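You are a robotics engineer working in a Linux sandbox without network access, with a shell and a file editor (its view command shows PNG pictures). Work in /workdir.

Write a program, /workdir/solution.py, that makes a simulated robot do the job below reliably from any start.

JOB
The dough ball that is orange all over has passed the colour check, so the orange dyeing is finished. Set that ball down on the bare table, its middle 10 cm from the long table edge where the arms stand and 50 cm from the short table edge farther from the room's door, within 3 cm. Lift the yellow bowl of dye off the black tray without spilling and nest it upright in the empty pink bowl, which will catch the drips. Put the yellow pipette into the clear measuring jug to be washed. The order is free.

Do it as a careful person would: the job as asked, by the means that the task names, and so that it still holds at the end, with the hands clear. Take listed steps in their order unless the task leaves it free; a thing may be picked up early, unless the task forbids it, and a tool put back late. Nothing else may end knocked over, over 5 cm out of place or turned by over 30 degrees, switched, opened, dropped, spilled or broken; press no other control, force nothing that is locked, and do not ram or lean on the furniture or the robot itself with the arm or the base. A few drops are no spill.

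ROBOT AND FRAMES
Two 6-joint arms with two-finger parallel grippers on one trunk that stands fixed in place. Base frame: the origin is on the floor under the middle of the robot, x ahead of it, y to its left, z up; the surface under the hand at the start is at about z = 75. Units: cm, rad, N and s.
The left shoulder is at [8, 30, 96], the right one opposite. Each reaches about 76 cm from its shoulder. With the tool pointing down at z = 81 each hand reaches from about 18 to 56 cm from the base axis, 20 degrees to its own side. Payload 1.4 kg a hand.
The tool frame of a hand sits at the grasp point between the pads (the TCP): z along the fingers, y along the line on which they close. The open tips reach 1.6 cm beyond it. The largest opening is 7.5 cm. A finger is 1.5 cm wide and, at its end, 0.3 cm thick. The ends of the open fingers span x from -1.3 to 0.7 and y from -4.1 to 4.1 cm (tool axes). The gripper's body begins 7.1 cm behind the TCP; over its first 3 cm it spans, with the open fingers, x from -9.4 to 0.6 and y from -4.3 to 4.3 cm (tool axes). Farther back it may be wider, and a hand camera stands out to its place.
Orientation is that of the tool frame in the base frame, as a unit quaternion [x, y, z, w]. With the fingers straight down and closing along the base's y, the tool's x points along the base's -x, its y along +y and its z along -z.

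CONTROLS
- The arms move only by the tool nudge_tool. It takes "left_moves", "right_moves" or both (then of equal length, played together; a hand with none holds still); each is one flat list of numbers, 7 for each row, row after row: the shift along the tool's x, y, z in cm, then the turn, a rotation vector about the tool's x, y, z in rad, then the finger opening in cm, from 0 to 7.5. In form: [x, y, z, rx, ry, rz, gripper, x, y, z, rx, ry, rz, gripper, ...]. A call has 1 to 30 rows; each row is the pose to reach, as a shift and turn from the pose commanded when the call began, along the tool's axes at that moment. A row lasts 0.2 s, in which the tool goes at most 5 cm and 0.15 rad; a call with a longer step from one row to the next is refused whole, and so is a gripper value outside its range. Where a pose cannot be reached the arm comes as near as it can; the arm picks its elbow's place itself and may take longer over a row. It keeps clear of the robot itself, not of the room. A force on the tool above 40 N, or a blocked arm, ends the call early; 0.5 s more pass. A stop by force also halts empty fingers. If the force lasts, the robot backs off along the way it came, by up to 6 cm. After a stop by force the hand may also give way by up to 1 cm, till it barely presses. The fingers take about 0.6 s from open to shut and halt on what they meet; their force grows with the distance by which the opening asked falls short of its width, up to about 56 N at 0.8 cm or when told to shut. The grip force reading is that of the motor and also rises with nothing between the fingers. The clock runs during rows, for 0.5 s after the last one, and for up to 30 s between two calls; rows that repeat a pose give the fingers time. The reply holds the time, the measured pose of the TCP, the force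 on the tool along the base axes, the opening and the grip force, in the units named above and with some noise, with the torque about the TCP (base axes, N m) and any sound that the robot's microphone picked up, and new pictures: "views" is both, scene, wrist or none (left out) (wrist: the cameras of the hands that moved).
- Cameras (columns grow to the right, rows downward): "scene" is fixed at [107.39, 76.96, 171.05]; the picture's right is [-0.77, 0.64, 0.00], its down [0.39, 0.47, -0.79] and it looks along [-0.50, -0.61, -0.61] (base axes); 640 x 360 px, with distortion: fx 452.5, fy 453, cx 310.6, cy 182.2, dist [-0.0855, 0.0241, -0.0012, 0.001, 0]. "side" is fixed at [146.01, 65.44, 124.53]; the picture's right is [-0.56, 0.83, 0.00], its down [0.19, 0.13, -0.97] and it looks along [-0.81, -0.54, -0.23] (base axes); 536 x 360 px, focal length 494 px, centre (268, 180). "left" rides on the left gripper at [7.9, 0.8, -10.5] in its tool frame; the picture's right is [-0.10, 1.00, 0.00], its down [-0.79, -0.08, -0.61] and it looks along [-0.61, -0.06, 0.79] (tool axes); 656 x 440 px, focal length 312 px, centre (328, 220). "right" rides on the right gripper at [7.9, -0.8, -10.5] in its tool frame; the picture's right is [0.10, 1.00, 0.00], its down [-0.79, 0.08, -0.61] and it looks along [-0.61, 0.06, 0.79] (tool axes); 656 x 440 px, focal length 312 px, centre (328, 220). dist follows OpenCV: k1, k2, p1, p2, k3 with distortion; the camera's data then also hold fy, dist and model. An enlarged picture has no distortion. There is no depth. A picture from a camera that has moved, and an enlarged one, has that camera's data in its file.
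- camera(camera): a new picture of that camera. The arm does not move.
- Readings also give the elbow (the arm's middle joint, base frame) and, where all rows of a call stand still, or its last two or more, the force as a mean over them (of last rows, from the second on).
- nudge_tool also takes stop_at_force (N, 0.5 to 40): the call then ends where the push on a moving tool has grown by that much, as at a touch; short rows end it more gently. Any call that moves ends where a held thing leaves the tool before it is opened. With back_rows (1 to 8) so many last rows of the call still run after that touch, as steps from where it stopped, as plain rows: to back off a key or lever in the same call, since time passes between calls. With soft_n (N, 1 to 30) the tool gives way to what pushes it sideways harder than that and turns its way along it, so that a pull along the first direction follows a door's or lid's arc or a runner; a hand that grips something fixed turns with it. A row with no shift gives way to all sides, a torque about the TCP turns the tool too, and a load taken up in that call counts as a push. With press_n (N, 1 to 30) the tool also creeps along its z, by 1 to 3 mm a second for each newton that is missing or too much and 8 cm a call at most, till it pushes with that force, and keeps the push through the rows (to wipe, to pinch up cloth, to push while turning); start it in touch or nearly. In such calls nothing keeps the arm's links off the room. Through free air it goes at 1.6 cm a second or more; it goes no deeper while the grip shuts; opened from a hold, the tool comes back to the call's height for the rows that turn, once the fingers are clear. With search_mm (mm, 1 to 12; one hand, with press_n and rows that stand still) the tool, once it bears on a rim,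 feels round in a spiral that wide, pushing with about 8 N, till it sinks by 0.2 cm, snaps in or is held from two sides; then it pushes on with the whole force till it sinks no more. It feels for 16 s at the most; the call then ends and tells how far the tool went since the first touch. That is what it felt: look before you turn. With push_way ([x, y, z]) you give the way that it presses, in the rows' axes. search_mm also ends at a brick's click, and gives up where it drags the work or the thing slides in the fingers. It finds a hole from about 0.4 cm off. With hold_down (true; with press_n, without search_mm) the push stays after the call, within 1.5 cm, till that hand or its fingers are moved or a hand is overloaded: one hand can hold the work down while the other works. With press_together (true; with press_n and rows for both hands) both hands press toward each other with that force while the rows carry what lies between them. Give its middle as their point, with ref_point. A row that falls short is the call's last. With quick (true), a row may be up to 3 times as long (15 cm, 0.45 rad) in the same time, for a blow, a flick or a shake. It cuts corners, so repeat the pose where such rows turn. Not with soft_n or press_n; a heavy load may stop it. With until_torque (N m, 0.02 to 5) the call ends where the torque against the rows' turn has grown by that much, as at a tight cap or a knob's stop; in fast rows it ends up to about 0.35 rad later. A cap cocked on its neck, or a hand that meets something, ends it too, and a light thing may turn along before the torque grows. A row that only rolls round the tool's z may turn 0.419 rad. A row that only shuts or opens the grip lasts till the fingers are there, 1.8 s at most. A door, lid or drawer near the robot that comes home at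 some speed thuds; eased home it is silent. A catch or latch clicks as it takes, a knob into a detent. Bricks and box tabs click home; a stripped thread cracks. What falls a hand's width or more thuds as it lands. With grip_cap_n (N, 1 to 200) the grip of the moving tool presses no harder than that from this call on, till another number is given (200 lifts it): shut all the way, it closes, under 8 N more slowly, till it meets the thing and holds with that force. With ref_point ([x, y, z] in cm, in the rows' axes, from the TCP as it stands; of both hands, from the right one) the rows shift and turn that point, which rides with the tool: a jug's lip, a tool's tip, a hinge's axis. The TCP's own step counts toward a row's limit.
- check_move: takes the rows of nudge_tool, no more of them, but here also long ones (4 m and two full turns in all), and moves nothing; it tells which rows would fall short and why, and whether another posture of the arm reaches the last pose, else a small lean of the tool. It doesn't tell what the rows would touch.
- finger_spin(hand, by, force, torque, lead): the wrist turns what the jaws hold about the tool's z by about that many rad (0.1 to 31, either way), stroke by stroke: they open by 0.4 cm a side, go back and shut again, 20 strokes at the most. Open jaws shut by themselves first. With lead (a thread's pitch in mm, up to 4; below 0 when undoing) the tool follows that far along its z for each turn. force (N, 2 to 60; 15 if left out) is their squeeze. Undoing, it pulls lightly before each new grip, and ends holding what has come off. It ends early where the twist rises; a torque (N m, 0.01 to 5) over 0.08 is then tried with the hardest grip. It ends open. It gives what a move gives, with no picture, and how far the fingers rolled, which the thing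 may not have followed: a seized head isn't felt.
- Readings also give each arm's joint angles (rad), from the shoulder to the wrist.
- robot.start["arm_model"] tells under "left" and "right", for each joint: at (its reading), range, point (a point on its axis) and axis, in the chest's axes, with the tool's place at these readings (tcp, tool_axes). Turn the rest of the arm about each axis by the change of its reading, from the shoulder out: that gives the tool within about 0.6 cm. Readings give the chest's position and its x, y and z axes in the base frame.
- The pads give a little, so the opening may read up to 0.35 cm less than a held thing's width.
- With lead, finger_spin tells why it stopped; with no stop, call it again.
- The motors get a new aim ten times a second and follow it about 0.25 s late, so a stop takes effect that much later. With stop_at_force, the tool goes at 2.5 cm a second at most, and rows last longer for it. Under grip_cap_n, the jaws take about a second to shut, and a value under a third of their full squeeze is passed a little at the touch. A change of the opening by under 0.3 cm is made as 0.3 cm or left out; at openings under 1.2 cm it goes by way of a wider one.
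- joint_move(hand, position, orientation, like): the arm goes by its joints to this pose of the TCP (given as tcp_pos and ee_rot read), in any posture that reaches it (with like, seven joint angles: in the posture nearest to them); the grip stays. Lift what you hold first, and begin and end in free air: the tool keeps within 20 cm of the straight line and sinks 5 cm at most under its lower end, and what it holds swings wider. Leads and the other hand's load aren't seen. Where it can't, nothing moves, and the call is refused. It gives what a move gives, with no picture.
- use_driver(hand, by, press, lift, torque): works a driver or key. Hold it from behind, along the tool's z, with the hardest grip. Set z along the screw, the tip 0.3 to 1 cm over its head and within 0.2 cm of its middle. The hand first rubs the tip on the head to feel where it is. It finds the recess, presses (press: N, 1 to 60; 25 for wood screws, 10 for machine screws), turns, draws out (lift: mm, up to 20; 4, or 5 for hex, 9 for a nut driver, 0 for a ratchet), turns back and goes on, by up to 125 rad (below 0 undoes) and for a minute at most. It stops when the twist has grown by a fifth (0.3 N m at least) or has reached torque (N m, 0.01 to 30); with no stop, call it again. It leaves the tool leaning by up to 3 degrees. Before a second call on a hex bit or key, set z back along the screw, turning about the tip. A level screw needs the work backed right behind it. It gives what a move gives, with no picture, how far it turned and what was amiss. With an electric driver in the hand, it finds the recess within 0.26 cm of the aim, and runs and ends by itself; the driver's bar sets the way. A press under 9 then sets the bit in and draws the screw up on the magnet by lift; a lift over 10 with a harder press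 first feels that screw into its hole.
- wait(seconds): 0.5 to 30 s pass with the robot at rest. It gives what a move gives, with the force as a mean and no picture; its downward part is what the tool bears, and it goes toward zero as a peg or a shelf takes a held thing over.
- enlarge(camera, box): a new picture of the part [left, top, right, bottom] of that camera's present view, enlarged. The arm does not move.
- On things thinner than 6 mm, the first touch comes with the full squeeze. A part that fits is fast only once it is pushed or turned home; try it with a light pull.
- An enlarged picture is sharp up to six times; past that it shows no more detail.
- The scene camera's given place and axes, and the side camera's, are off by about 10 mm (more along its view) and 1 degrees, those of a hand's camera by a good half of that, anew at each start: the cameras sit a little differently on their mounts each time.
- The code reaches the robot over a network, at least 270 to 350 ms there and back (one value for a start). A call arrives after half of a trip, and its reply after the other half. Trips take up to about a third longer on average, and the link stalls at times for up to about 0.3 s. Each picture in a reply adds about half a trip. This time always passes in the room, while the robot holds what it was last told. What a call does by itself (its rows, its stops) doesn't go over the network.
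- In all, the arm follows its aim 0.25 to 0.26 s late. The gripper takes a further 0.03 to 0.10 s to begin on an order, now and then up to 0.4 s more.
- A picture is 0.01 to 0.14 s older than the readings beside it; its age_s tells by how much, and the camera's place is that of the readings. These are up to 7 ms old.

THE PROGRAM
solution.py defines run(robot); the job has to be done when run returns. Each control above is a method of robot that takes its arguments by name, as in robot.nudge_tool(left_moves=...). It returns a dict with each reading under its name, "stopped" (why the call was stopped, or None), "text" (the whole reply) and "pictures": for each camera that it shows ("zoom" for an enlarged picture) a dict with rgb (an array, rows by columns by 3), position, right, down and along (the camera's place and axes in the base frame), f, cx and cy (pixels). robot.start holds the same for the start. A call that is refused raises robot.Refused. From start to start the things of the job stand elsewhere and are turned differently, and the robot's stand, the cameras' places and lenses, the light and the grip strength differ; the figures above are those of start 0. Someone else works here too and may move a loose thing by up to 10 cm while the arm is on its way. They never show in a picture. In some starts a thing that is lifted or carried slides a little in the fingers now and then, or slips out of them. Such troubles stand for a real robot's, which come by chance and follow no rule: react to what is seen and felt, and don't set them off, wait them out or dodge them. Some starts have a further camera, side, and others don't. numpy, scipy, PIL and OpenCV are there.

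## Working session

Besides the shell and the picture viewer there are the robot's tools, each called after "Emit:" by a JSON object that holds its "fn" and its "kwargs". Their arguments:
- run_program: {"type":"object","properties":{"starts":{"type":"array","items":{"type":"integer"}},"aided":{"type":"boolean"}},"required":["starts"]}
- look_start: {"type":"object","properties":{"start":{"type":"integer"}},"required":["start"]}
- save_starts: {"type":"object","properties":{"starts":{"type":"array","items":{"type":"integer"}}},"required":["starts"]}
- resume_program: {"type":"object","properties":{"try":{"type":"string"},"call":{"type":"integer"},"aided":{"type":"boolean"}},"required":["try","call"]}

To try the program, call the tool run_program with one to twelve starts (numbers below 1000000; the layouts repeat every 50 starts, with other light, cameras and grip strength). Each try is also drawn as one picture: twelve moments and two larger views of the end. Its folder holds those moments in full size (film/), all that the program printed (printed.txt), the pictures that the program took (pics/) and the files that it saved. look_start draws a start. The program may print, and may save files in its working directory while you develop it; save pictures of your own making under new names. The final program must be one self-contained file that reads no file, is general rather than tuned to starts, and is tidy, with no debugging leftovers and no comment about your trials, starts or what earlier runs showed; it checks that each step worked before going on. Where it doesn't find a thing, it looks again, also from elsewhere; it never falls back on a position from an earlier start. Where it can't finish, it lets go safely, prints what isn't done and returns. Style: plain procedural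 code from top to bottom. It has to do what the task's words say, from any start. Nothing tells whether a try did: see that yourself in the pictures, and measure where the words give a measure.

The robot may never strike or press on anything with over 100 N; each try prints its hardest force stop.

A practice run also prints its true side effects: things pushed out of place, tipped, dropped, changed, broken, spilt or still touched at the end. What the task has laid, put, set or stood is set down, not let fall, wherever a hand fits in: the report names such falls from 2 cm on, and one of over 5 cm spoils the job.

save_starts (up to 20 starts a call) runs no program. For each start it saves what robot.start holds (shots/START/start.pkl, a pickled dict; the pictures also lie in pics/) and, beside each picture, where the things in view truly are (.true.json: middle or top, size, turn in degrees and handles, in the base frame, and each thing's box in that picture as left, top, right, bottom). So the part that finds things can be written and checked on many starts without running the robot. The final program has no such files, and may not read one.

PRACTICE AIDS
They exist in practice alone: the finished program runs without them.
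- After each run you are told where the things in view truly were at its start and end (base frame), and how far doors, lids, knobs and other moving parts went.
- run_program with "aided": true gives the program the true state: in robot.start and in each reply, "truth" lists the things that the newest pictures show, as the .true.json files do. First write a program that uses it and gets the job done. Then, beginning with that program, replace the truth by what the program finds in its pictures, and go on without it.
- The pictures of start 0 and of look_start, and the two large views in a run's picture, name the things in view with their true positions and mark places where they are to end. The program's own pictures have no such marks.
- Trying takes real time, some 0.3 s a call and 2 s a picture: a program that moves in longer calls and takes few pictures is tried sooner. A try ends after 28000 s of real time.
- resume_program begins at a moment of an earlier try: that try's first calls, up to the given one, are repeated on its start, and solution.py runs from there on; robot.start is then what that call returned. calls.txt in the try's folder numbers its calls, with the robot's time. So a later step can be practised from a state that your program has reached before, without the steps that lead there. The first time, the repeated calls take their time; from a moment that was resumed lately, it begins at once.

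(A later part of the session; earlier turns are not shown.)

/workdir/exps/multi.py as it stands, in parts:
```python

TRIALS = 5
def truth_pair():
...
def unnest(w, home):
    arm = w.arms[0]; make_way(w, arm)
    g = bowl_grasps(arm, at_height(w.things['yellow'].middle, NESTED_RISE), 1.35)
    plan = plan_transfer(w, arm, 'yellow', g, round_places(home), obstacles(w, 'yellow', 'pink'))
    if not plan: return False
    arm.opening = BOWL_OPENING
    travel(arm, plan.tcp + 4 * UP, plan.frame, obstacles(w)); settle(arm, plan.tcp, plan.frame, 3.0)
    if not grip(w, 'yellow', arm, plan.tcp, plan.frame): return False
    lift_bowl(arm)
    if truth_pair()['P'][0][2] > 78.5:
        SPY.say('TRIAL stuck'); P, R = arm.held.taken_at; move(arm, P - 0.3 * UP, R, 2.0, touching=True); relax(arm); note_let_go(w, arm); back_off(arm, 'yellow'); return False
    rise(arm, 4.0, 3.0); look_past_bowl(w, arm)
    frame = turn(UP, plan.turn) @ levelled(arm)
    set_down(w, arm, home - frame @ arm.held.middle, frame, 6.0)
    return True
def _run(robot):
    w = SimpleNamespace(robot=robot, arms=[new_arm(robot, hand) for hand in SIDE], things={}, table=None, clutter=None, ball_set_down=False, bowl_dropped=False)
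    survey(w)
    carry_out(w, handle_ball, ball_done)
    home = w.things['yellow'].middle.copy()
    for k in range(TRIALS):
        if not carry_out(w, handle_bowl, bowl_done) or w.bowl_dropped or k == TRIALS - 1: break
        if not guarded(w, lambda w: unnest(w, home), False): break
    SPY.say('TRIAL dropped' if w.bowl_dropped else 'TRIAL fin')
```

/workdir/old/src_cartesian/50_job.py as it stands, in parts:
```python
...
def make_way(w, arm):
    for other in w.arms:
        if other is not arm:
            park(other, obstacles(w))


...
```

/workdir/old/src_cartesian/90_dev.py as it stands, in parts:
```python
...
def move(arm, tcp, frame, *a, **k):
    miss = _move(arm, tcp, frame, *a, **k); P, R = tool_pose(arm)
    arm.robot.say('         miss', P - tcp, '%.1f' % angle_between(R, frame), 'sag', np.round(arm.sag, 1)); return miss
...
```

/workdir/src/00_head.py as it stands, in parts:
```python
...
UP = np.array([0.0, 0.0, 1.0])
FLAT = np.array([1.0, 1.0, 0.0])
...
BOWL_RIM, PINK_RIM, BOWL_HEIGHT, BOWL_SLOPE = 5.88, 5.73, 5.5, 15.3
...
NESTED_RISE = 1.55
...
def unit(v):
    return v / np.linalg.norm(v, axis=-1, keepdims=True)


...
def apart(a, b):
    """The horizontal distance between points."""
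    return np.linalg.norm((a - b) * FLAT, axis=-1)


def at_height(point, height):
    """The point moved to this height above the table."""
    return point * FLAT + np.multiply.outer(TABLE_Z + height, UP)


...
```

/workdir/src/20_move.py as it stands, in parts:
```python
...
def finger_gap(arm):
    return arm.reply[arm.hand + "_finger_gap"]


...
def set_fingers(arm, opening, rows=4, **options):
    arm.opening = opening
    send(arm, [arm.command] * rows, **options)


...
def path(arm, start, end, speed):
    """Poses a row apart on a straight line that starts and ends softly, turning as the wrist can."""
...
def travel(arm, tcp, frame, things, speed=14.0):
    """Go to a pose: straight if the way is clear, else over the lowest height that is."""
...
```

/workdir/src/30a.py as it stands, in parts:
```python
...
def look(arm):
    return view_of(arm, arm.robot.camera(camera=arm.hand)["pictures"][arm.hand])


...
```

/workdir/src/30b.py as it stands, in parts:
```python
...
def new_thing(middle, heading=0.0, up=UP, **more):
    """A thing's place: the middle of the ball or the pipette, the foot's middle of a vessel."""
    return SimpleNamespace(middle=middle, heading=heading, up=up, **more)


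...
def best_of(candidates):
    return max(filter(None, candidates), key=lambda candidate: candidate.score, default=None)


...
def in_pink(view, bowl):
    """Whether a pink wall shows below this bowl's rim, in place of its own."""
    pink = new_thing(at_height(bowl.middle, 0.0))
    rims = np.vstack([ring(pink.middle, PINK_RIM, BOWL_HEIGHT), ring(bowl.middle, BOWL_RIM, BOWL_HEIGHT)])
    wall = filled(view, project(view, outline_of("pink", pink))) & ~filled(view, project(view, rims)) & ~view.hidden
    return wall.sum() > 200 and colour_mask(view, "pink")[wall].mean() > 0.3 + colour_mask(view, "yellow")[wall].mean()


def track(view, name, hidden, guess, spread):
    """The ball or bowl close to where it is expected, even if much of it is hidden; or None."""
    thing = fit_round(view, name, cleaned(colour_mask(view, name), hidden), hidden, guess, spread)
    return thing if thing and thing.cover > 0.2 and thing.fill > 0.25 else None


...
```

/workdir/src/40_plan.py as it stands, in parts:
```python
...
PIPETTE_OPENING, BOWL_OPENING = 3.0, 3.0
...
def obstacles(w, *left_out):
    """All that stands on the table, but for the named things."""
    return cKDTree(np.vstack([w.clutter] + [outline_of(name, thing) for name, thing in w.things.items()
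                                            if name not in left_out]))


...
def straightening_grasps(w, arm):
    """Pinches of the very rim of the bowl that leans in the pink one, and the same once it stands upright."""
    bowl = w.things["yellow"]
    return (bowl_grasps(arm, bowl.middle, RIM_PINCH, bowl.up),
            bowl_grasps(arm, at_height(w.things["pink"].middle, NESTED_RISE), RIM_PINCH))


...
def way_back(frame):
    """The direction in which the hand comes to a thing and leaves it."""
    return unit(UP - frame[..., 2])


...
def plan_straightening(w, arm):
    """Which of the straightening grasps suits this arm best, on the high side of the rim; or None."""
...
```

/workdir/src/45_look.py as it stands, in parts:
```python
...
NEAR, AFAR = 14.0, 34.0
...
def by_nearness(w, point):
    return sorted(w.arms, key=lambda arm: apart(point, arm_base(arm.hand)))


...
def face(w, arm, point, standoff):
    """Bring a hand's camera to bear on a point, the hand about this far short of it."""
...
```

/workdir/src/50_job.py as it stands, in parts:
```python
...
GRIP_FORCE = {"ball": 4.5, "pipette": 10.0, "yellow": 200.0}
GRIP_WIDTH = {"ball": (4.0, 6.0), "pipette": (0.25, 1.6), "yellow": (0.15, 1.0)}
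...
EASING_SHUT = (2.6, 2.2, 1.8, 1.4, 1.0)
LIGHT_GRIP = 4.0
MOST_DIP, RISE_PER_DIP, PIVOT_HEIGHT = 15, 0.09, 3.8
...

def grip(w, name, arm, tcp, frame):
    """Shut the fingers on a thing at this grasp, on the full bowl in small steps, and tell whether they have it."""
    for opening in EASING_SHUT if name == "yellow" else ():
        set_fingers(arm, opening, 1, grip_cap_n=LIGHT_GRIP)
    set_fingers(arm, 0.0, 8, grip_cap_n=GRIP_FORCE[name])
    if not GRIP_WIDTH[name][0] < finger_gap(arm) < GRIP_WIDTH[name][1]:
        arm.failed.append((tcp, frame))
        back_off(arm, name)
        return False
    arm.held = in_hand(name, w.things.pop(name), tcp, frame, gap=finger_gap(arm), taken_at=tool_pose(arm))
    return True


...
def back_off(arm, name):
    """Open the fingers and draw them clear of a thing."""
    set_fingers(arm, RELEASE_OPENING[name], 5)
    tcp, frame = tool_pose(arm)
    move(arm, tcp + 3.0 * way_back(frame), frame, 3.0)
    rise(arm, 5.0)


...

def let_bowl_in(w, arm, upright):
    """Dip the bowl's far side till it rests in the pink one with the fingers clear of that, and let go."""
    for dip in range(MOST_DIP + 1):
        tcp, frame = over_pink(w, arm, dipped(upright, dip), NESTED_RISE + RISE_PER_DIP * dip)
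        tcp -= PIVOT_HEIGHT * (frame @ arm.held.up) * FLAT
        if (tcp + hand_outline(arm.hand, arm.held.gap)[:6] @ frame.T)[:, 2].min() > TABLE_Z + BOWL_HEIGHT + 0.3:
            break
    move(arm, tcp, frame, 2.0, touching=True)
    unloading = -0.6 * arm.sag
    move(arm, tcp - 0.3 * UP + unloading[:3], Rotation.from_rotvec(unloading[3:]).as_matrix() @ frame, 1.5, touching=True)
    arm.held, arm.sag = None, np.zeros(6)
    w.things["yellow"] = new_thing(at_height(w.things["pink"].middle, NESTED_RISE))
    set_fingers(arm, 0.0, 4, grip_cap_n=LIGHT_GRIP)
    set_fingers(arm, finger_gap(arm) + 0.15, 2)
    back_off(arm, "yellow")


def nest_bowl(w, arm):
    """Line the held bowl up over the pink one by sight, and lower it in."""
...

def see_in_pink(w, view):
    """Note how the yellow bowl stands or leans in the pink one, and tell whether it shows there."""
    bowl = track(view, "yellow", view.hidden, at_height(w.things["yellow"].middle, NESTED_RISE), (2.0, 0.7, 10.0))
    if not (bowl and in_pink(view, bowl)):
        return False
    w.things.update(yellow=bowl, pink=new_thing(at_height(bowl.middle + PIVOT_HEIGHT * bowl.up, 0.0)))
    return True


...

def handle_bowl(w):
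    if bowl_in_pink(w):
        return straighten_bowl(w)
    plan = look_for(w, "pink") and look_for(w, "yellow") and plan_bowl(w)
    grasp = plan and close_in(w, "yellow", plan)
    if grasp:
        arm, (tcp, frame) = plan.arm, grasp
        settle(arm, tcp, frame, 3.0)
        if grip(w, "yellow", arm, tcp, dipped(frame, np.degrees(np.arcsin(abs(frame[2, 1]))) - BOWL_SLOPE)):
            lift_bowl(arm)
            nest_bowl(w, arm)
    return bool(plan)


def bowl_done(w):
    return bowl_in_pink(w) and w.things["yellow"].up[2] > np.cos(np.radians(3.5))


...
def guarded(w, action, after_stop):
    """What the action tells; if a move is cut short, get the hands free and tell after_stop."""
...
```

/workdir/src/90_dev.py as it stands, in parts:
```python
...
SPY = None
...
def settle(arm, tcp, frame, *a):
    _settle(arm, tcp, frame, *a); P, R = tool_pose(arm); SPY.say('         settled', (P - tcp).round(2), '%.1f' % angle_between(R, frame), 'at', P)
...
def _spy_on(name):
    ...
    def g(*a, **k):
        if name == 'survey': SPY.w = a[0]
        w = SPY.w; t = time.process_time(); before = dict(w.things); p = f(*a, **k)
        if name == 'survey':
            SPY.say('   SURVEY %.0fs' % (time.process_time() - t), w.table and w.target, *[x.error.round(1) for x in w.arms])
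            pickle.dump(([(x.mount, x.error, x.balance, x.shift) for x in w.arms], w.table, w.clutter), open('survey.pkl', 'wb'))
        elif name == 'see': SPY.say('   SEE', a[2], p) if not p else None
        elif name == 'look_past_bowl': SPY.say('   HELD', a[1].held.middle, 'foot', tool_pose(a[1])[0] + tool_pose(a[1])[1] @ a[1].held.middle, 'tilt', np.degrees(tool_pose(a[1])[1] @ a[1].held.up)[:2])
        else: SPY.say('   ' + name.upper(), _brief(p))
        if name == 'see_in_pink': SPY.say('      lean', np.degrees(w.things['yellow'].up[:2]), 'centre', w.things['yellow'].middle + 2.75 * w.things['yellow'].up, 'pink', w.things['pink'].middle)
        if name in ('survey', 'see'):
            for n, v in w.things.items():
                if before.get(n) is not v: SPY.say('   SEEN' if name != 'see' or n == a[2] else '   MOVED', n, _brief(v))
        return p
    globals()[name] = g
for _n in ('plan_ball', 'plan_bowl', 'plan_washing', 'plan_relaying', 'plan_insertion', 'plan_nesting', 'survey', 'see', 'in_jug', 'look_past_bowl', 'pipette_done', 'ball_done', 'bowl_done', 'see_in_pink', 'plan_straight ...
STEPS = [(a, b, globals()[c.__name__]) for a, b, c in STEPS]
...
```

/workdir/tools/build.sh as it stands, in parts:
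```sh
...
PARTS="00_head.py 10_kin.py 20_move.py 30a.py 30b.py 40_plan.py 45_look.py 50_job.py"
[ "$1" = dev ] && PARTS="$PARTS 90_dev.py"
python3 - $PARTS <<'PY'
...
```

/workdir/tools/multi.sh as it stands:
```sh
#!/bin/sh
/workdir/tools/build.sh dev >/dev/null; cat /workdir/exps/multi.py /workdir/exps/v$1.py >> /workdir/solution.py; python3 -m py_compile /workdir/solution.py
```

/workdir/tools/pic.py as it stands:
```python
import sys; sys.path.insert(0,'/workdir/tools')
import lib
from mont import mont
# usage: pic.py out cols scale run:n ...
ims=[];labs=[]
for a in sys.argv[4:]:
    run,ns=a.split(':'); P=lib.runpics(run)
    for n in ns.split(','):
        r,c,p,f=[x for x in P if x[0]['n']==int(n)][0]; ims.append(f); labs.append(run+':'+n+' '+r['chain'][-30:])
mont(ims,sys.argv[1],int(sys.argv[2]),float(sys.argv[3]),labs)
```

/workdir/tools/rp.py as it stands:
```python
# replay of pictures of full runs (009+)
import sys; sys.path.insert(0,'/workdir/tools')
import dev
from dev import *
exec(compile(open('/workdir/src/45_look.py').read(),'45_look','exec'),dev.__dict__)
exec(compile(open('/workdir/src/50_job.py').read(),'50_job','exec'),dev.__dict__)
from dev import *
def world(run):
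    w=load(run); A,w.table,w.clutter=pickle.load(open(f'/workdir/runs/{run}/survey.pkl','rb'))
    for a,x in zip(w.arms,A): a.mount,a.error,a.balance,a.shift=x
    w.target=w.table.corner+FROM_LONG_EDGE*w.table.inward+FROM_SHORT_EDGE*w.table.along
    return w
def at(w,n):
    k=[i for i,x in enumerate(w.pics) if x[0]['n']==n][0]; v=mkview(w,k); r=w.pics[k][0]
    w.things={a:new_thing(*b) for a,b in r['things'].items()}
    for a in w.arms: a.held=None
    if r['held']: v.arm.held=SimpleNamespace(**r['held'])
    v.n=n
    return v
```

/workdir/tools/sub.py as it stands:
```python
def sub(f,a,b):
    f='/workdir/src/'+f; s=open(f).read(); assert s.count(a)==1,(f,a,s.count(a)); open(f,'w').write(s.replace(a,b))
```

```bash
cd /workdir; cat > tools/inlog.py <<'E'
import sys,re,glob,numpy as np
def vec(s): return np.array([float(x) for x in s.split()])
KEY=sys.argv[1]
for d in sorted(x for a in sys.argv[2:] for x in glob.glob('/workdir/runs/%s*'%a)):
    T={}; out=[]; on=False; prev=None
    for l in open(d+'/log.txt'):
        m=re.match(r'(\d+) \S+ [lr] (\S+) \d+ \[(.*?)\] .* gap (\S+) (\S+)',l)
        if m:
            now=KEY in m[2]
            if now and not on: out=['%s_%s #%s'%(d.split('/')[-1][:3],d.split('start')[1],m[1]),'Y%.1f t%s'%(T['yellow'][0][2],T['yellow'][2] or 0)]; prev=None
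            if on and not now: print(' '.join(out))
            on=now
            if on:
                tail=m[2].split(KEY)[1]; k={'>move':'mv','>set_fingers':'f%s'%m[4],'>back_off>set_fingers':'open','>back_off>move':'back'}.get(tail,'')
                if k and k!=prev and not (k[0]=='f' and float(m[4])>0.95): out.append('|'+k)
                prev=k
        m=re.match(r'\s+TRUE (yellow|pink) \[(.*?)\] (\S+) ?(\S*)',l)
        if m:
            c=vec(m[2]); old=T.get(m[1]); T[m[1]]=(c,float(m[3]),m[4])
            if on and old:
                dy=(float(m[3])-old[1]+180)%360-180; dd=np.linalg.norm((c-old[0])[:2])
                out.append('Y%.1f t%s'%(c[2],m[4] or 0) if m[1]=='yellow' else 'P(%.1f%s%s)'%(dd,' y%+.0f'%dy if abs(dy)>3 else '',' t'+m[4] if m[4] else ''))
E
python3 tools/inlog.py let_bowl_in 041; echo;  python3 tools/inlog.py straighten_bowl 041
```

```text
041_101 #71 Y82.6 t1 |mv Y81.3 t14 Y80.7 t15 |f0.46 |f0.75 Y79.6 t2 P(1.0 y-5 t2) |open |back
041_101 #126 Y82.6 t1 |mv Y81.3 t14 Y80.6 t15 P(0.4) |f0.41 |f0.64 |open |back
041_101 #198 Y82.6 t1 |mv Y81.4 t14 Y80.8 t15 |f0.49 |f0.7 Y79.6 t5 P(0.9 y-8 t5) |open Y79.3 t0 P(0.2) |back
041_101 #252 Y82.5 t1 |mv Y81.2 t14 Y80.6 t15 P(0.4 y+14) |f0.43 |f0.52 |open |back
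041_102 #74 Y82.3 t1 |mv Y80.9 t13 Y80.6 t13 |f0.65 |f0.87 |open |back
041_102 #146 Y82.6 t1 |mv Y80.9 t9 Y80.2 t9 |f0.53 |f0.76 Y79.5 t2 P(0.5) |open |back
041_103 #69 Y82.6 t1 |mv Y81.3 t15 Y80.6 t16 P(0.6) |f0.54 |f0.68 |open |back
041_103 #140 Y82.7 t1 |mv Y81.1 t14 Y80.5 t14 P(0.6) |f0.46 |f0.54 |open |back
041_103 #211 Y82.4 t1 |mv Y81.0 t14 Y80.6 t14 P(0.4) |f0.43 |f0.49 |open |back
041_103 #282 Y82.6 t4 |mv Y81.2 t16 Y80.6 t16 P(0.3) |f0.46 |f0.65 Y80.4 t13 P(0.4) |open |back
041_103 #353 Y82.5 t1 |mv Y81.3 t15 Y80.7 t15 P(0.4) |f0.54 |f0.81 Y79.3 t0 P(0.8) |open |back
041_104 #93 Y82.8 t1 |mv Y81.5 t15 Y80.6 t16 |f0.49 |f0.61 |open |back
041_104 #168 Y82.7 t2 |mv Y81.2 t15 Y80.6 t15 |f0.49 |f0.58 |open |back
041_104 #243 Y82.3 t2 |mv Y81.3 t15 Y80.7 t16 P(0.4) |f0.48 |f0.75 Y79.3 t0 P(0.6) |open |back
041_104 #301 Y82.7 t1 |mv Y80.9 t11 Y80.3 t12 |f0.46 |f0.61 Y79.3 t0 P(0.6) |open |back
041_104 #352 Y82.7 t3 |mv Y81.0 t13 Y80.5 t13 |f0.45 |f0.51 |open |back
041_106 #91 Y82.5 t1 |mv Y81.2 t14 Y80.6 t14 |f0.57 |f0.76 Y79.3 t0 P(0.8) |open |back
041_106 #146 Y82.7 t1 |mv Y81.1 t12 Y80.5 t13 P(0.5) |f0.53 |f0.6 |open |back
041_106 #220 Y82.4 t1 |mv Y81.3 t15 Y80.6 t16 P(0.3) |f0.62 |f0.85 Y79.3 t0 P(0.7) |open |back
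041_118 #85 Y82.7 t0 |mv Y81.1 t13 Y80.5 t13 |f0.51 |f0.62 |open |back
041_118 #156 Y82.6 t0 |mv Y81.2 t14 Y80.5 t14 P(0.4) |f0.62 |f0.84 |open |back
041_125 #69 Y82.4 t1 |mv Y81.1 t14 Y80.6 t14 |f0.56 |f0.73 |open |back
041_125 #141 Y82.5 t1 |mv Y81.1 t14 Y80.6 t14 P(0.3 t1) |f0.62 |f0.87 |open |back
041_125 #219 Y82.3 t1 |mv Y80.9 t14 Y80.5 t15 |f0.59 |f0.79 |open |back
041_125 #293 Y82.3 t1 |mv Y81.1 t15 Y80.8 t16 |f0.65 |f0.82 Y79.6 t1 P(0.8) |open |back
041_125 #346 Y82.6 t1 |mv Y80.9 t13 Y80.6 t13 |f0.52 |f0.56 |open |back
041_129 #77 Y82.6 t1 |mv Y80.9 t14 Y80.6 t14 |f0.68 |f0.84 Y79.6 t0 P(1.5 y-19) |open |back
041_129 #131 Y82.4 t1 |mv Y81.1 t14 Y80.6 t14 P(0.3) |f0.65 Y79.3 t0 P(0.6 y-5) |open |back
041_129 #184 Y82.5 t1 |mv Y81.0 t14 Y80.6 t15 |f0.62 |f0.84 Y80.2 t10 P(0.4) |open |back
041_129 #256 Y82.6 t1 |mv Y81.1 t12 Y80.5 t12 |f0.59 |f0.81 |open |back
041_129 #328 Y82.6 t1 |mv Y81.0 t11 Y80.3 t11 |f0.57 |f0.76 Y79.3 t0 P(0.7 y-4) |open |back
041_133 #104 Y82.6 t1 |mv Y80.9 t14 Y80.6 t14 |f0.38 |f0.7 Y80.0 t6 P(0.4 t1) |open Y79.3 t0 |back
041_135 #87 Y82.4 t0 |mv Y81.0 t14 Y80.5 t14 |f0.61 P(0.3) |f0.8 |open |back
041_135 #160 Y82.4 t1 |mv Y81.2 t13 Y80.5 t14 P(0.3) |f0.46 |f0.65 Y79.7 t4 P(1.4 y+5) |open Y79.3 t0 |back
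041_135 #213 Y82.3 t1 |mv Y80.8 t13 Y80.5 t14 |f0.61 |f0.8 Y79.3 t0 P(1.4 y+6) |open |back
041_135 #268 Y82.3 t1 |mv Y81.2 t14 Y80.7 t15 |f0.42 |f0.68 |open |back
041_135 #340 Y82.5 t1 |mv Y80.9 t12 P(0.4) Y80.5 t13 P(0.4 y+4) |f0.46 |f0.68 |open |back

041_101 #138 Y80.6 t15 |f0.49 |mv Y80.1 t9 Y79.5 t2 |f0.49 Y79.3 t0 P(0.4) |open |back
041_101 #264 Y80.6 t15 |f0.87 |f0.46 Y80.6 t14 |mv Y80.0 t7 P(0.3 y+4) Y79.4 t1 |f0.52 |open |back
041_102 #86 Y80.6 t13 |f0.38 Y80.5 t13 P(0.3 y-5 t1) |mv Y79.9 t6 Y79.3 t0 |f0.53 |open |back
041_103 #81 Y80.6 t16 |f0.92 |f0.51 Y80.6 t15 P(0.4 y+5 t2) |mv Y80.2 t9 Y79.5 t2 |f0.73 Y79.3 t0 |open |back
041_103 #151 Y80.5 t14 |f0.89 Y79.3 t0 |f0.0 |mv Y79.3 t1 |f0.19 Y79.3 t0 P(1.1) |open Y79.6 t5 P(0.7 t5) |back Y79.3 t0 P(0.3)
041_103 #222 Y80.6 t14 |f0.41 Y80.4 t13 P(0.5) |mv Y79.8 t5 Y79.5 t1 |f0.62 |open |back
041_103 #294 Y80.4 t13 |f0.46 |mv Y79.8 t5 P(0.4) Y79.5 t2 |f0.7 |open |back
041_104 #105 Y80.6 t16 |f0.36 Y80.5 t14 |mv Y80.1 t9 Y79.4 t1 |f0.46 |open |back
041_104 #180 Y80.6 t15 |f0.79 Y79.3 t0 P(0.6) |f0.0 |mv |f0.2 Y79.3 t0 P(0.9) |open Y79.5 t3 P(0.7 t3) |back Y79.3 t0 P(0.3)
041_104 #363 Y80.5 t13 |f0.7 |f0.46 Y80.4 t13 |mv Y79.9 t5 P(0.3 y+9) Y79.3 t0 |f0.68 |open |back
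041_106 #157 Y80.5 t13 |f0.92 |f0.39 Y80.3 t12 P(0.4 y+9) |mv Y79.8 t5 Y79.5 t2 |f0.57 |open |back
041_118 #97 Y80.5 t13 |f0.35 |mv Y79.5 t2 |f0.51 |open |back
041_118 #168 Y80.5 t14 |f0.49 |mv Y79.9 t6 Y79.5 t2 P(0.3) |f0.54 |open |back
041_125 #81 Y80.6 t14 |f0.4 Y80.5 t14 |mv Y80.0 t7 Y79.7 t4 P(0.3) |f0.6 Y79.3 t0 |open |back
041_125 #153 Y80.6 t14 |f0.48 Y80.5 t13 P(0.5 y+6) |mv Y80.0 t5 Y79.7 t2 |f0.55 |open |back
041_125 #231 Y80.5 t15 |f0.47 |mv Y79.8 t5 Y79.4 t1 |f0.55 |open Y79.3 t0 P(0.9) |back
041_125 #357 Y80.6 t13 |f0.51 Y80.5 t12 P(0.3 t1) |mv Y80.0 t5 Y79.7 t2 |f0.59 |open |back
041_129 #196 Y80.2 t10 Y79.3 t0 P(2.8 y-14) |f0.0 |mv |f0.19 |open |back
041_129 #267 Y80.5 t12 |f0.92 |f0.43 Y80.3 t13 P(0.4 y+9 t6) |mv Y79.9 t7 P(0.1) Y79.6 t3 |f0.59 Y79.3 t0 P(0.5) |open |back
041_135 #99 Y80.5 t14 |f0.49 |mv Y80.0 t7 Y79.4 t1 |f0.72 P(0.3) |open |back
041_135 #280 Y80.7 t15 |f0.91 |f0.49 |mv Y80.0 t7 P(0.3 y-4) Y79.6 t2 |f0.61 Y79.3 t0 |open |back
041_135 #351 Y80.5 t13 |f0.49 |mv Y80.0 t3 Y81.3 t30 P(1.6)
041_135 #371 Y81.3 t30 |f0.91 |f0.42 Y82.0 t17 |mv Y80.6 t10 P(0.3) Y81.1 t13 P(0.6 y-18 t2) Y80.7 t11 P(0.9 y-7) |f0.61 |open Y80.6 t7 P(1.1 y+6 t7) |back Y81.6 t36 P(2.9 y-5)
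041_135 #444 Y81.5 t37 |f0.49 Y81.7 t33 |mv Y81.3 t28 P(0.3) Y80.8 t19 P(0.3) Y80.0 t8 P(0.3) |f0.57 Y79.5 t2 |open |back
```

```bash
cd /workdir; cat > tools/t_near.py <<'E'
import sys; sys.path.insert(0,'/workdir/tools')
from rp import *
for d in sorted(x for a in sys.argv[1:] for x in glob.glob('/workdir/runs/%s*'%a)):
    run=os.path.basename(d); w=world(run); far=None
    for r,c,p,f in w.pics:
        if r['chain'].endswith('handle_bowl>bowl_in_pink'):
            v=at(w,r['n']); far=track(v,'yellow',v.hidden,at_height(w.things['yellow'].middle,NESTED_RISE),(2.0,0.7,10.0))
        if not r['chain'].endswith('straighten_bowl'): continue
        v=at(w,r['n']); Y=[t for t in v.all if t['name']=='plastic bowl' and t['size'][0]>11.75 and t['centre'][1]<55][0]
        inward=unit(far.up*FLAT); t=np.radians(Y.get('tilt',0)); up=np.sin(t)*inward+np.cos(t)*UP
        rim=lambda foot,up: foot+5.5*up-5.68*unit(inward-up*(inward@up))
        true=rim(np.array(Y['centre'])-2.75*up,up)
        def s(u):
            if not u: return 'None'
            e=rim(u.middle,u.up)-true; return 'tilt %4.1f in %+.2f z %+.2f cov %.2f'%(np.degrees(np.arccos(u.up[2])),e@inward,e[2],u.cover)
        near=track(v,'yellow',v.hidden,far.middle,(1.0,0.5,10.0))
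        print(run[4:],r['n'],'true',Y.get('tilt',0),'| far',s(far),'| near',s(near))
E
python3 tools/t_near.py 041; python3 tools/pic.py /tmp/a.png 3 0.7 041_start103:152,83 041_start129:197 041_start135:352,365 041_start104:181
```

```text
start101 139 true 14 | far tilt 14.6 in +0.30 z -0.24 cov 0.94 | near tilt 13.8 in -0.09 z -0.31 cov 0.94
start101 265 true 14 | far tilt 14.8 in +0.23 z -0.19 cov 0.89 | near tilt 14.2 in -0.05 z -0.29 cov 0.94
start102 87 true 13 | far tilt 12.5 in +0.10 z -0.27 cov 0.89 | near tilt 12.5 in -0.12 z -0.25 cov 0.94
start103 82 true 16 | far tilt 15.4 in +0.18 z -0.40 cov 0.89 | near tilt 15.3 in +0.07 z -0.27 cov 0.94
start103 152 true 14 | far tilt 13.7 in +0.22 z -0.51 cov 0.89 | near tilt 13.1 in +0.12 z -0.32 cov 0.94
start103 223 true 13 | far tilt 13.0 in +0.22 z -0.44 cov 0.89 | near tilt 13.0 in +0.15 z -0.29 cov 0.89
start103 295 true 13 | far tilt 12.3 in +0.12 z -0.44 cov 0.83 | near tilt 12.8 in +0.09 z -0.25 cov 0.94
start104 106 true 15 | far tilt 15.1 in +0.12 z -0.41 cov 0.83 | near tilt 13.9 in -0.11 z -0.53 cov 0.89
start104 181 true 15 | far tilt 14.9 in +0.20 z -0.36 cov 0.83 | near tilt 13.6 in -0.09 z -0.48 cov 0.89
start104 364 true 13 | far tilt 13.1 in +0.08 z -0.34 cov 0.89 | near tilt 12.6 in +0.03 z -0.35 cov 0.89
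start106 158 true 12 | far tilt 12.1 in +0.30 z -0.50 cov 0.89 | near tilt 10.4 in +0.12 z -0.55 cov 0.94
start118 98 true 13 | far tilt 13.8 in +0.30 z -0.00 cov 0.83 | near tilt 12.7 in +0.11 z -0.16 cov 0.89
start118 169 true 14 | far tilt 13.9 in +0.19 z -0.17 cov 0.89 | near tilt 14.4 in +0.12 z -0.03 cov 0.94
start125 82 true 14 | far tilt 13.3 in +0.35 z -0.51 cov 0.83 | near tilt 13.0 in +0.19 z -0.29 cov 0.94
start125 154 true 13 | far tilt 13.0 in +0.34 z -0.46 cov 0.83 | near tilt 11.7 in +0.16 z -0.48 cov 0.94
start125 232 true 14 | far tilt 14.6 in +0.29 z -0.36 cov 0.83 | near tilt 13.7 in +0.15 z -0.26 cov 0.89
start125 358 true 12 | far tilt 12.0 in +0.31 z -0.41 cov 0.89 | near tilt 10.5 in +0.19 z -0.46 cov 0.94
start129 197 true 10 | far tilt 11.2 in +0.31 z -0.40 cov 0.83 | near tilt  9.2 in +0.01 z -0.63 cov 0.83
start129 268 true 12 | far tilt 11.6 in +0.30 z -0.72 cov 0.78 | near tilt 11.3 in -0.09 z -0.68 cov 0.89
start135 100 true 14 | far tilt 14.3 in +0.19 z -0.30 cov 0.78 | near tilt 13.1 in +0.00 z -0.39 cov 0.94
start135 281 true 14 | far tilt 13.6 in +0.30 z -0.46 cov 0.83 | near tilt 13.5 in +0.11 z -0.37 cov 0.94
start135 352 true 12 | far tilt 13.8 in +0.43 z -0.16 cov 0.78 | near tilt 11.9 in +0.15 z -0.33 cov 0.94
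start135 372 true 29 | far tilt 27.6 in -0.06 z +0.15 cov 0.94 | near tilt 28.2 in -0.14 z +0.55 cov 0.72
start135 445 true 37 | far tilt 35.6 in -0.00 z -0.62 cov 1.00 | near tilt 36.0 in -0.13 z -0.32 cov 0.83Traceback (most recent call last):
  File "/workdir/tools/pic.py", line 9, in <module>
    r,c,p,f=[x for x in P if x[0]['n']==int(n)][0]; ims.append(f); labs.append(run+':'+n+' '+r['chain'][-30:])
            ~~~~~~~~~~~~~~~~~~~~~~~~~~~~~~~~~~~^^^
IndexError: list index out of range
```

View /tmp/a.png

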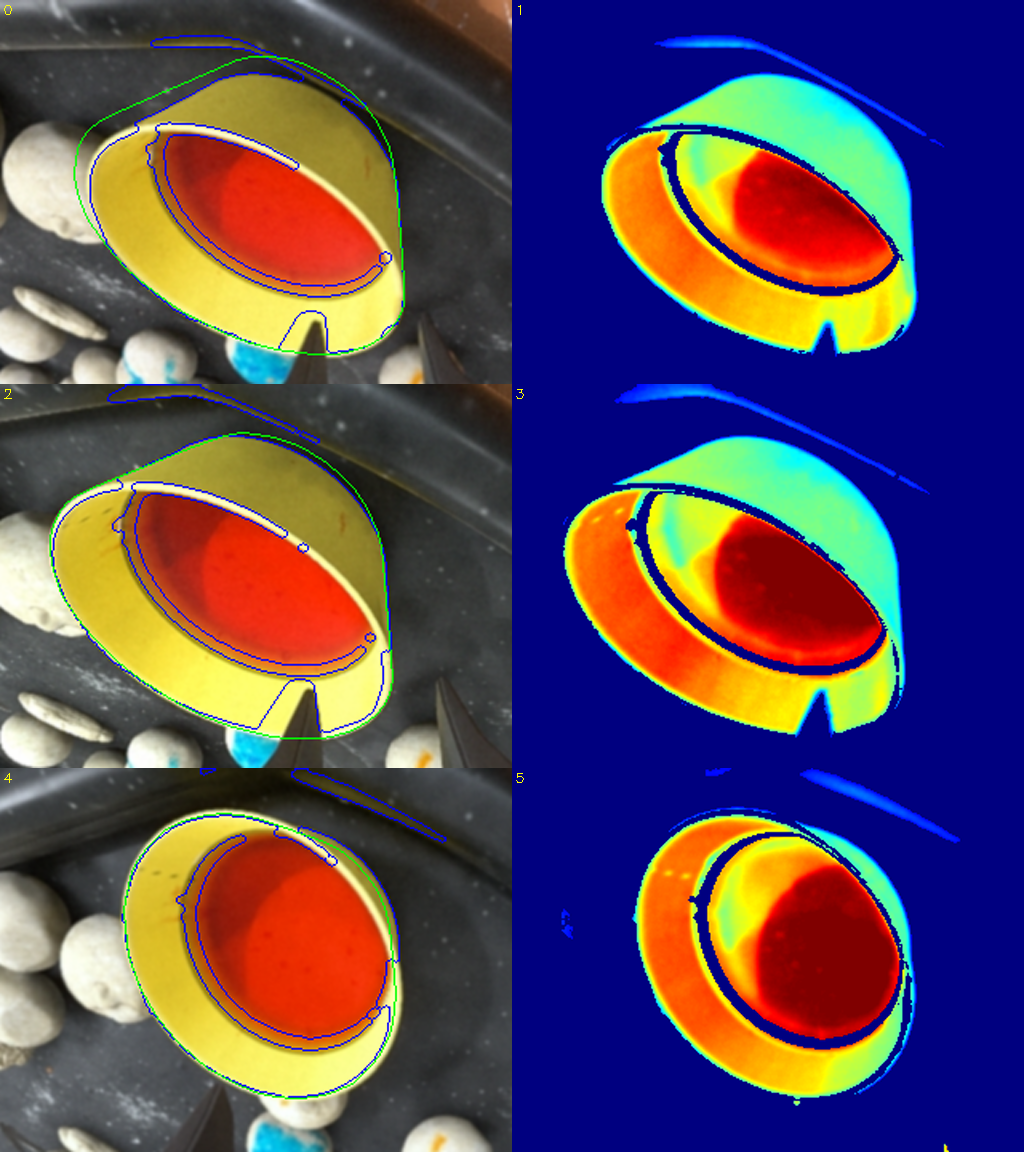

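```bash
cd /workdir; show(){ awk -v a=$2 -v b=$3 '/^[0-9]/{n=$1} n>=a && n<=b' runs/$1/log.txt | sed -E 's/_run>//; s/handle_bowl>//; s/straighten_bowl/ST/; s/set_fingers/sf/; s/ D[0-9.]+//' | grep -v -E 'PLAN_STR.*None|sf 1 ' | cut -c1-150; echo; }; show 041_start133 70 84; cat tools/slide.py; python3 tools/slide.py 041 | cut -c1-200 | head -50; grep -l "left the tool" runs/*/log.txt | wc -l; grep -h "left the tool" runs/*/log.txt | cut -d' ' -f4 | sed 's/_run>//' | sort | uniq -c
```

```text
70 205.6 l close_in>travel 7 [61.5 12.6 83.9] t33 r-59 F [ 3 -3  0] gap 4.51 0.1  
         miss [0.3 0.  0.2] 0.6 sag [-0.1  0.   0. ]
71 None camera left close_in>see
   SEEN yellow middle=[66.01  8.79 75.31] cover=0.83 fill=0.92 score=0.77
72 211.3 l settle>settle>move 18 [62.7 13.  78.5] t33 r-58 F [-5  2  2] gap 3.01 0.1  
         settled [0.05 0.08 0.26] 0.4 at [62.58 12.66 79.11]
78 220.5 l grip>sf 8 [62.9 13.  78.4] t33 r-58 F [ 1 -1  0] gap 0.42 51.3  
79 223.5 l lift_bowl>move 11 [62.4 13.1 80.8] t32 r-58 F [ 1  0 -4] gap 0.35 50.8  
         miss [-0.5  0.1 -0.6] 1.3 sag [ 0.8 -0.3  1.4]
   PLAN_NESTING frame
80 228.4 l nest_bowl>travel 30 [59.3 16.5 86.1] t33 r-56 F [0 0 0] gap 0.0 39.8 stopped in row 18 (left hand): the held thing left the tool; the comma
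      TRUE yellow [64.3 12.5 78.7] -14.0 10
81 230.3 l free_hands>sf 4 [59.3 16.4 86.1] t33 r-56 F [-1  0  0] gap 1.98 0.0  
      TRUE yellow [64.6 14.  78.9] -79.0 14
82 233.5 l free_hands>rise>move 12 [59.3 16.5 93. ] t33 r-56 F [ 0 -1 -2] gap 1.98 0.1  
      TRUE yellow [64.1 18.8 78. ] -21.0 
   BOWL_DONE False
83 240.5 l look_for>face>travel 30 [31.3 29.1 95.9] t10 r0 F [ 0 -1  0] gap 7.49 0.1  
84 None camera left look_for>see
   SEEN pink middle=[45.53 28.22 75.07] cover=1.0 fill=0.98 score=0.98

import sys,re,glob,numpy as np
np.set_printoptions(precision=1,suppress=True,linewidth=200)
def vec(s): return np.array([float(x) for x in s.split()])
for d in sorted(x for a in sys.argv[1:] for x in glob.glob('/workdir/runs/%s*'%a)):
    if not glob.glob(d+'/log.txt'): continue
    L=open(d+'/log.txt').read().split('\n'); T={}; out=[]; cur=None
    def flush():
        if cur and cur[3]>3 and cur[2]<6.5:
            n={'ball':'all-orange dough ball','bowl':'yellow','pipette':'yellow pipette'}[cur[4]]
            if n in T: out.append('%s%s:%.1f/%.2f'%(cur[4][:2] if not out or cur[4]!=flush.last else '','',cur[1][2]-T[n][2] if cur[4]!='pipette' else np.linalg.norm(cur[1]-T[n]),cur[2])); flush.last=cur[4]
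    for l in L:
        m=re.match(r'(\d+) \S+ [lr] handle_(ball|bowl|pipette)\S* \d+ \[(.*?)\] .* gap (\S+) (\S+)',l)
        if re.match(r'\d',l): flush(); cur=None
        if m and m[2]=='bowl': cur=(m[1],vec(m[3]),float(m[4]),float(m[5]),m[2])
        m=re.match(r'\s+TRUE (.*?) \[(.*?)\]',l)
        if m: T[m[1]]=vec(m[2])
    print(d.split('/')[-1],' '.join(out))
041_start101 
041_start102 
041_start103 
041_start104 
041_start106 
041_start118 
041_start125 
041_start129 
041_start133 
041_start135 
14
      1 7.9
      4 <lambda>>unnest>lift_bowl>move
      1 do_ball>move_ball>travel
      3 handle_ball>set_down>travel
      1 handle_bowl>lift_bowl>move
      4 handle_bowl>nest_bowl>travel
      1 handle_bowl>straighten_bowl>move
```

```bash
cd /workdir; cat > /tmp/e.py <<'E'
import sys; sys.path.insert(0,'/workdir/tools')
from sub import sub
sub('50_job.py','''    for opening in EASING_SHUT if name == "yellow" else ():
        set_fingers(arm, opening, 1, grip_cap_n=LIGHT_GRIP)
    set_fingers(arm, 0.0, 8, grip_cap_n=GRIP_FORCE[name])
''','''    for opening in EASING_SHUT if name == "yellow" else ():
        set_fingers(arm, opening, 1, grip_cap_n=LIGHT_GRIP)
    set_fingers(arm, 0.0, 8, grip_cap_n=force)
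''')
sub('50_job.py','''def grip(w, name, arm, tcp, frame):
    """Shut the fingers on a thing at this grasp, on the full bowl in small steps, and tell whether they have it."""
''','''def shut_on(arm, name, force):
    """Shut the fingers on a thing, on the full bowl in small steps, and tell whether they have it."""
''')
sub('50_job.py','''    if not GRIP_WIDTH[name][0] < finger_gap(arm) < GRIP_WIDTH[name][1]:
''','''    return GRIP_WIDTH[name][0] < finger_gap(arm) < GRIP_WIDTH[name][1]


def grip(w, name, arm, tcp, frame):
    """Take hold of a thing at this grasp, or else back off; tell which."""
    if not shut_on(arm, name, GRIP_FORCE[name]):
''')
sub('50_job.py','''    set_fingers(arm, 0.0, 4, grip_cap_n=LIGHT_GRIP)
    set_fingers(arm, finger_gap(arm) + 0.15, 2)
    back_off(arm, "yellow")


def nest''','''    release_bowl(arm)


def nest''')
sub('50_job.py','''def let_bowl_in(''','''def release_bowl(arm):
    """Let go by degrees, so that the bowl settles before it is free."""
    set_fingers(arm, 0.0, 4, grip_cap_n=LIGHT_GRIP)
    set_fingers(arm, finger_gap(arm) + 0.03, 3)
    back_off(arm, "yellow")


def let_bowl_in(''')
s=open('/workdir/src/50_job.py').read()
a=s.index('def see_in_pink'); b=s.index('def handle_bowl')
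s=s[:a]+'''def note_nested(w, bowl):
    w.things.update(yellow=bowl, pink=new_thing(at_height(bowl.middle + PIVOT_HEIGHT * bowl.up, 0.0)))


def bowl_in_pink(w):
    """Whether the yellow bowl stands or leans at the pink one's place, raised on it, with pink showing below."""
    yellow, pink = w.things.get("yellow"), w.things.get("pink")
    if not (yellow and pink) or apart(yellow.middle, pink.middle) > BOWL_RIM:
        return False
    for arm in by_nearness(w, pink.middle):
        make_way(w, arm)
        face(w, arm, yellow.middle, NEAR)
        view = look(arm)
        bowl = track(view, "yellow", view.hidden, at_height(yellow.middle, NESTED_RISE), (2.0, 0.7, 10.0))
        if bowl and in_pink(view, bowl):
            note_nested(w, bowl)
            return True
    return False


def straighten_bowl(w):
    """Take the leaning bowl lightly by the high side of its rim, and bring that down till it is upright."""
    plan = best_of(plan_straightening(w, arm) for arm in w.arms)
    if plan is None:
        return False
    arm, i, leaning = plan.arm, plan.index, straightening_grasps(w, plan.arm)[0]
    make_way(w, arm)
    arm.opening = BOWL_OPENING
    travel(arm, leaning.tcp[i] + 4.0 * way_back(leaning.frame[i]), leaning.frame[i], obstacles(w), 8.0)
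    view, before = look(arm), w.things["yellow"]
    bowl = track(view, "yellow", view.hidden, before.middle, (1.0, 0.5, 10.0))
    if bowl and apart(bowl.middle, before.middle) < 1.5:
        note_nested(w, bowl)
        leaning, upright = straightening_grasps(w, arm)
        settle(arm, leaning.tcp[i], leaning.frame[i], 3.0)
        if shut_on(arm, "yellow", LIGHT_GRIP):
            move(arm, upright.tcp[i] - 0.2 * UP, upright.frame[i], 1.2, touching=True)
        release_bowl(arm)
    return True


'''+s[b:]
open('/workdir/src/50_job.py','w').write(s)
sub('90_dev.py',"if name == 'see_in_pink':","if name == 'note_nested':")
sub('90_dev.py',"'see_in_pink', 'plan_s","'note_nested', 'plan_s")
E
python3 /tmp/e.py
python3 - <<'E'
s=open('/workdir/exps/multi.py').read()
s=s.replace('TRIALS = 5','TRIALS = 9')
s=s.replace("""        if not guarded(w, lambda w: unnest(w, home), False): break
""","""        if not any(guarded(w, lambda w: bowl_done(w) and unnest(w, home), False) for _ in range(3)): break
""")
s=s.replace("back_off(arm, 'yellow'); return False","back_off(arm, 'yellow'); arm.failed.append((plan.tcp, plan.frame)); return False")
s=s.replace("    for k in range(TRIALS):\n","    for k in range(TRIALS):\n        SPY.k = k; w.arms[0].failed = []\n")
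open('/workdir/exps/multi.py','w').write(s)
E
cat > exps/v1.py <<'E'
def release_bowl(arm):
    set_fingers(arm, 0.0, 4, grip_cap_n=LIGHT_GRIP)
    if SPY.k % 2: set_fingers(arm, 0.0, 4, grip_cap_n=1.0)
    g = finger_gap(arm)
    set_fingers(arm, g + 0.03, 3)
    if SPY.k % 2: set_fingers(arm, g + 0.35, 2)
    back_off(arm, "yellow")
E
sed -i "s/tail=m\[2\].split(KEY)\[1\];/tail=m[2].split(KEY)[1].replace('>release_bowl','').replace('>shut_on','');/; s/'f%s'%m\[4\]/'f%s\/%.0f'%(m[4],float(m[5]))/" tools/inlog.py
tools/multi.sh 1
```

```text
(no output)
```

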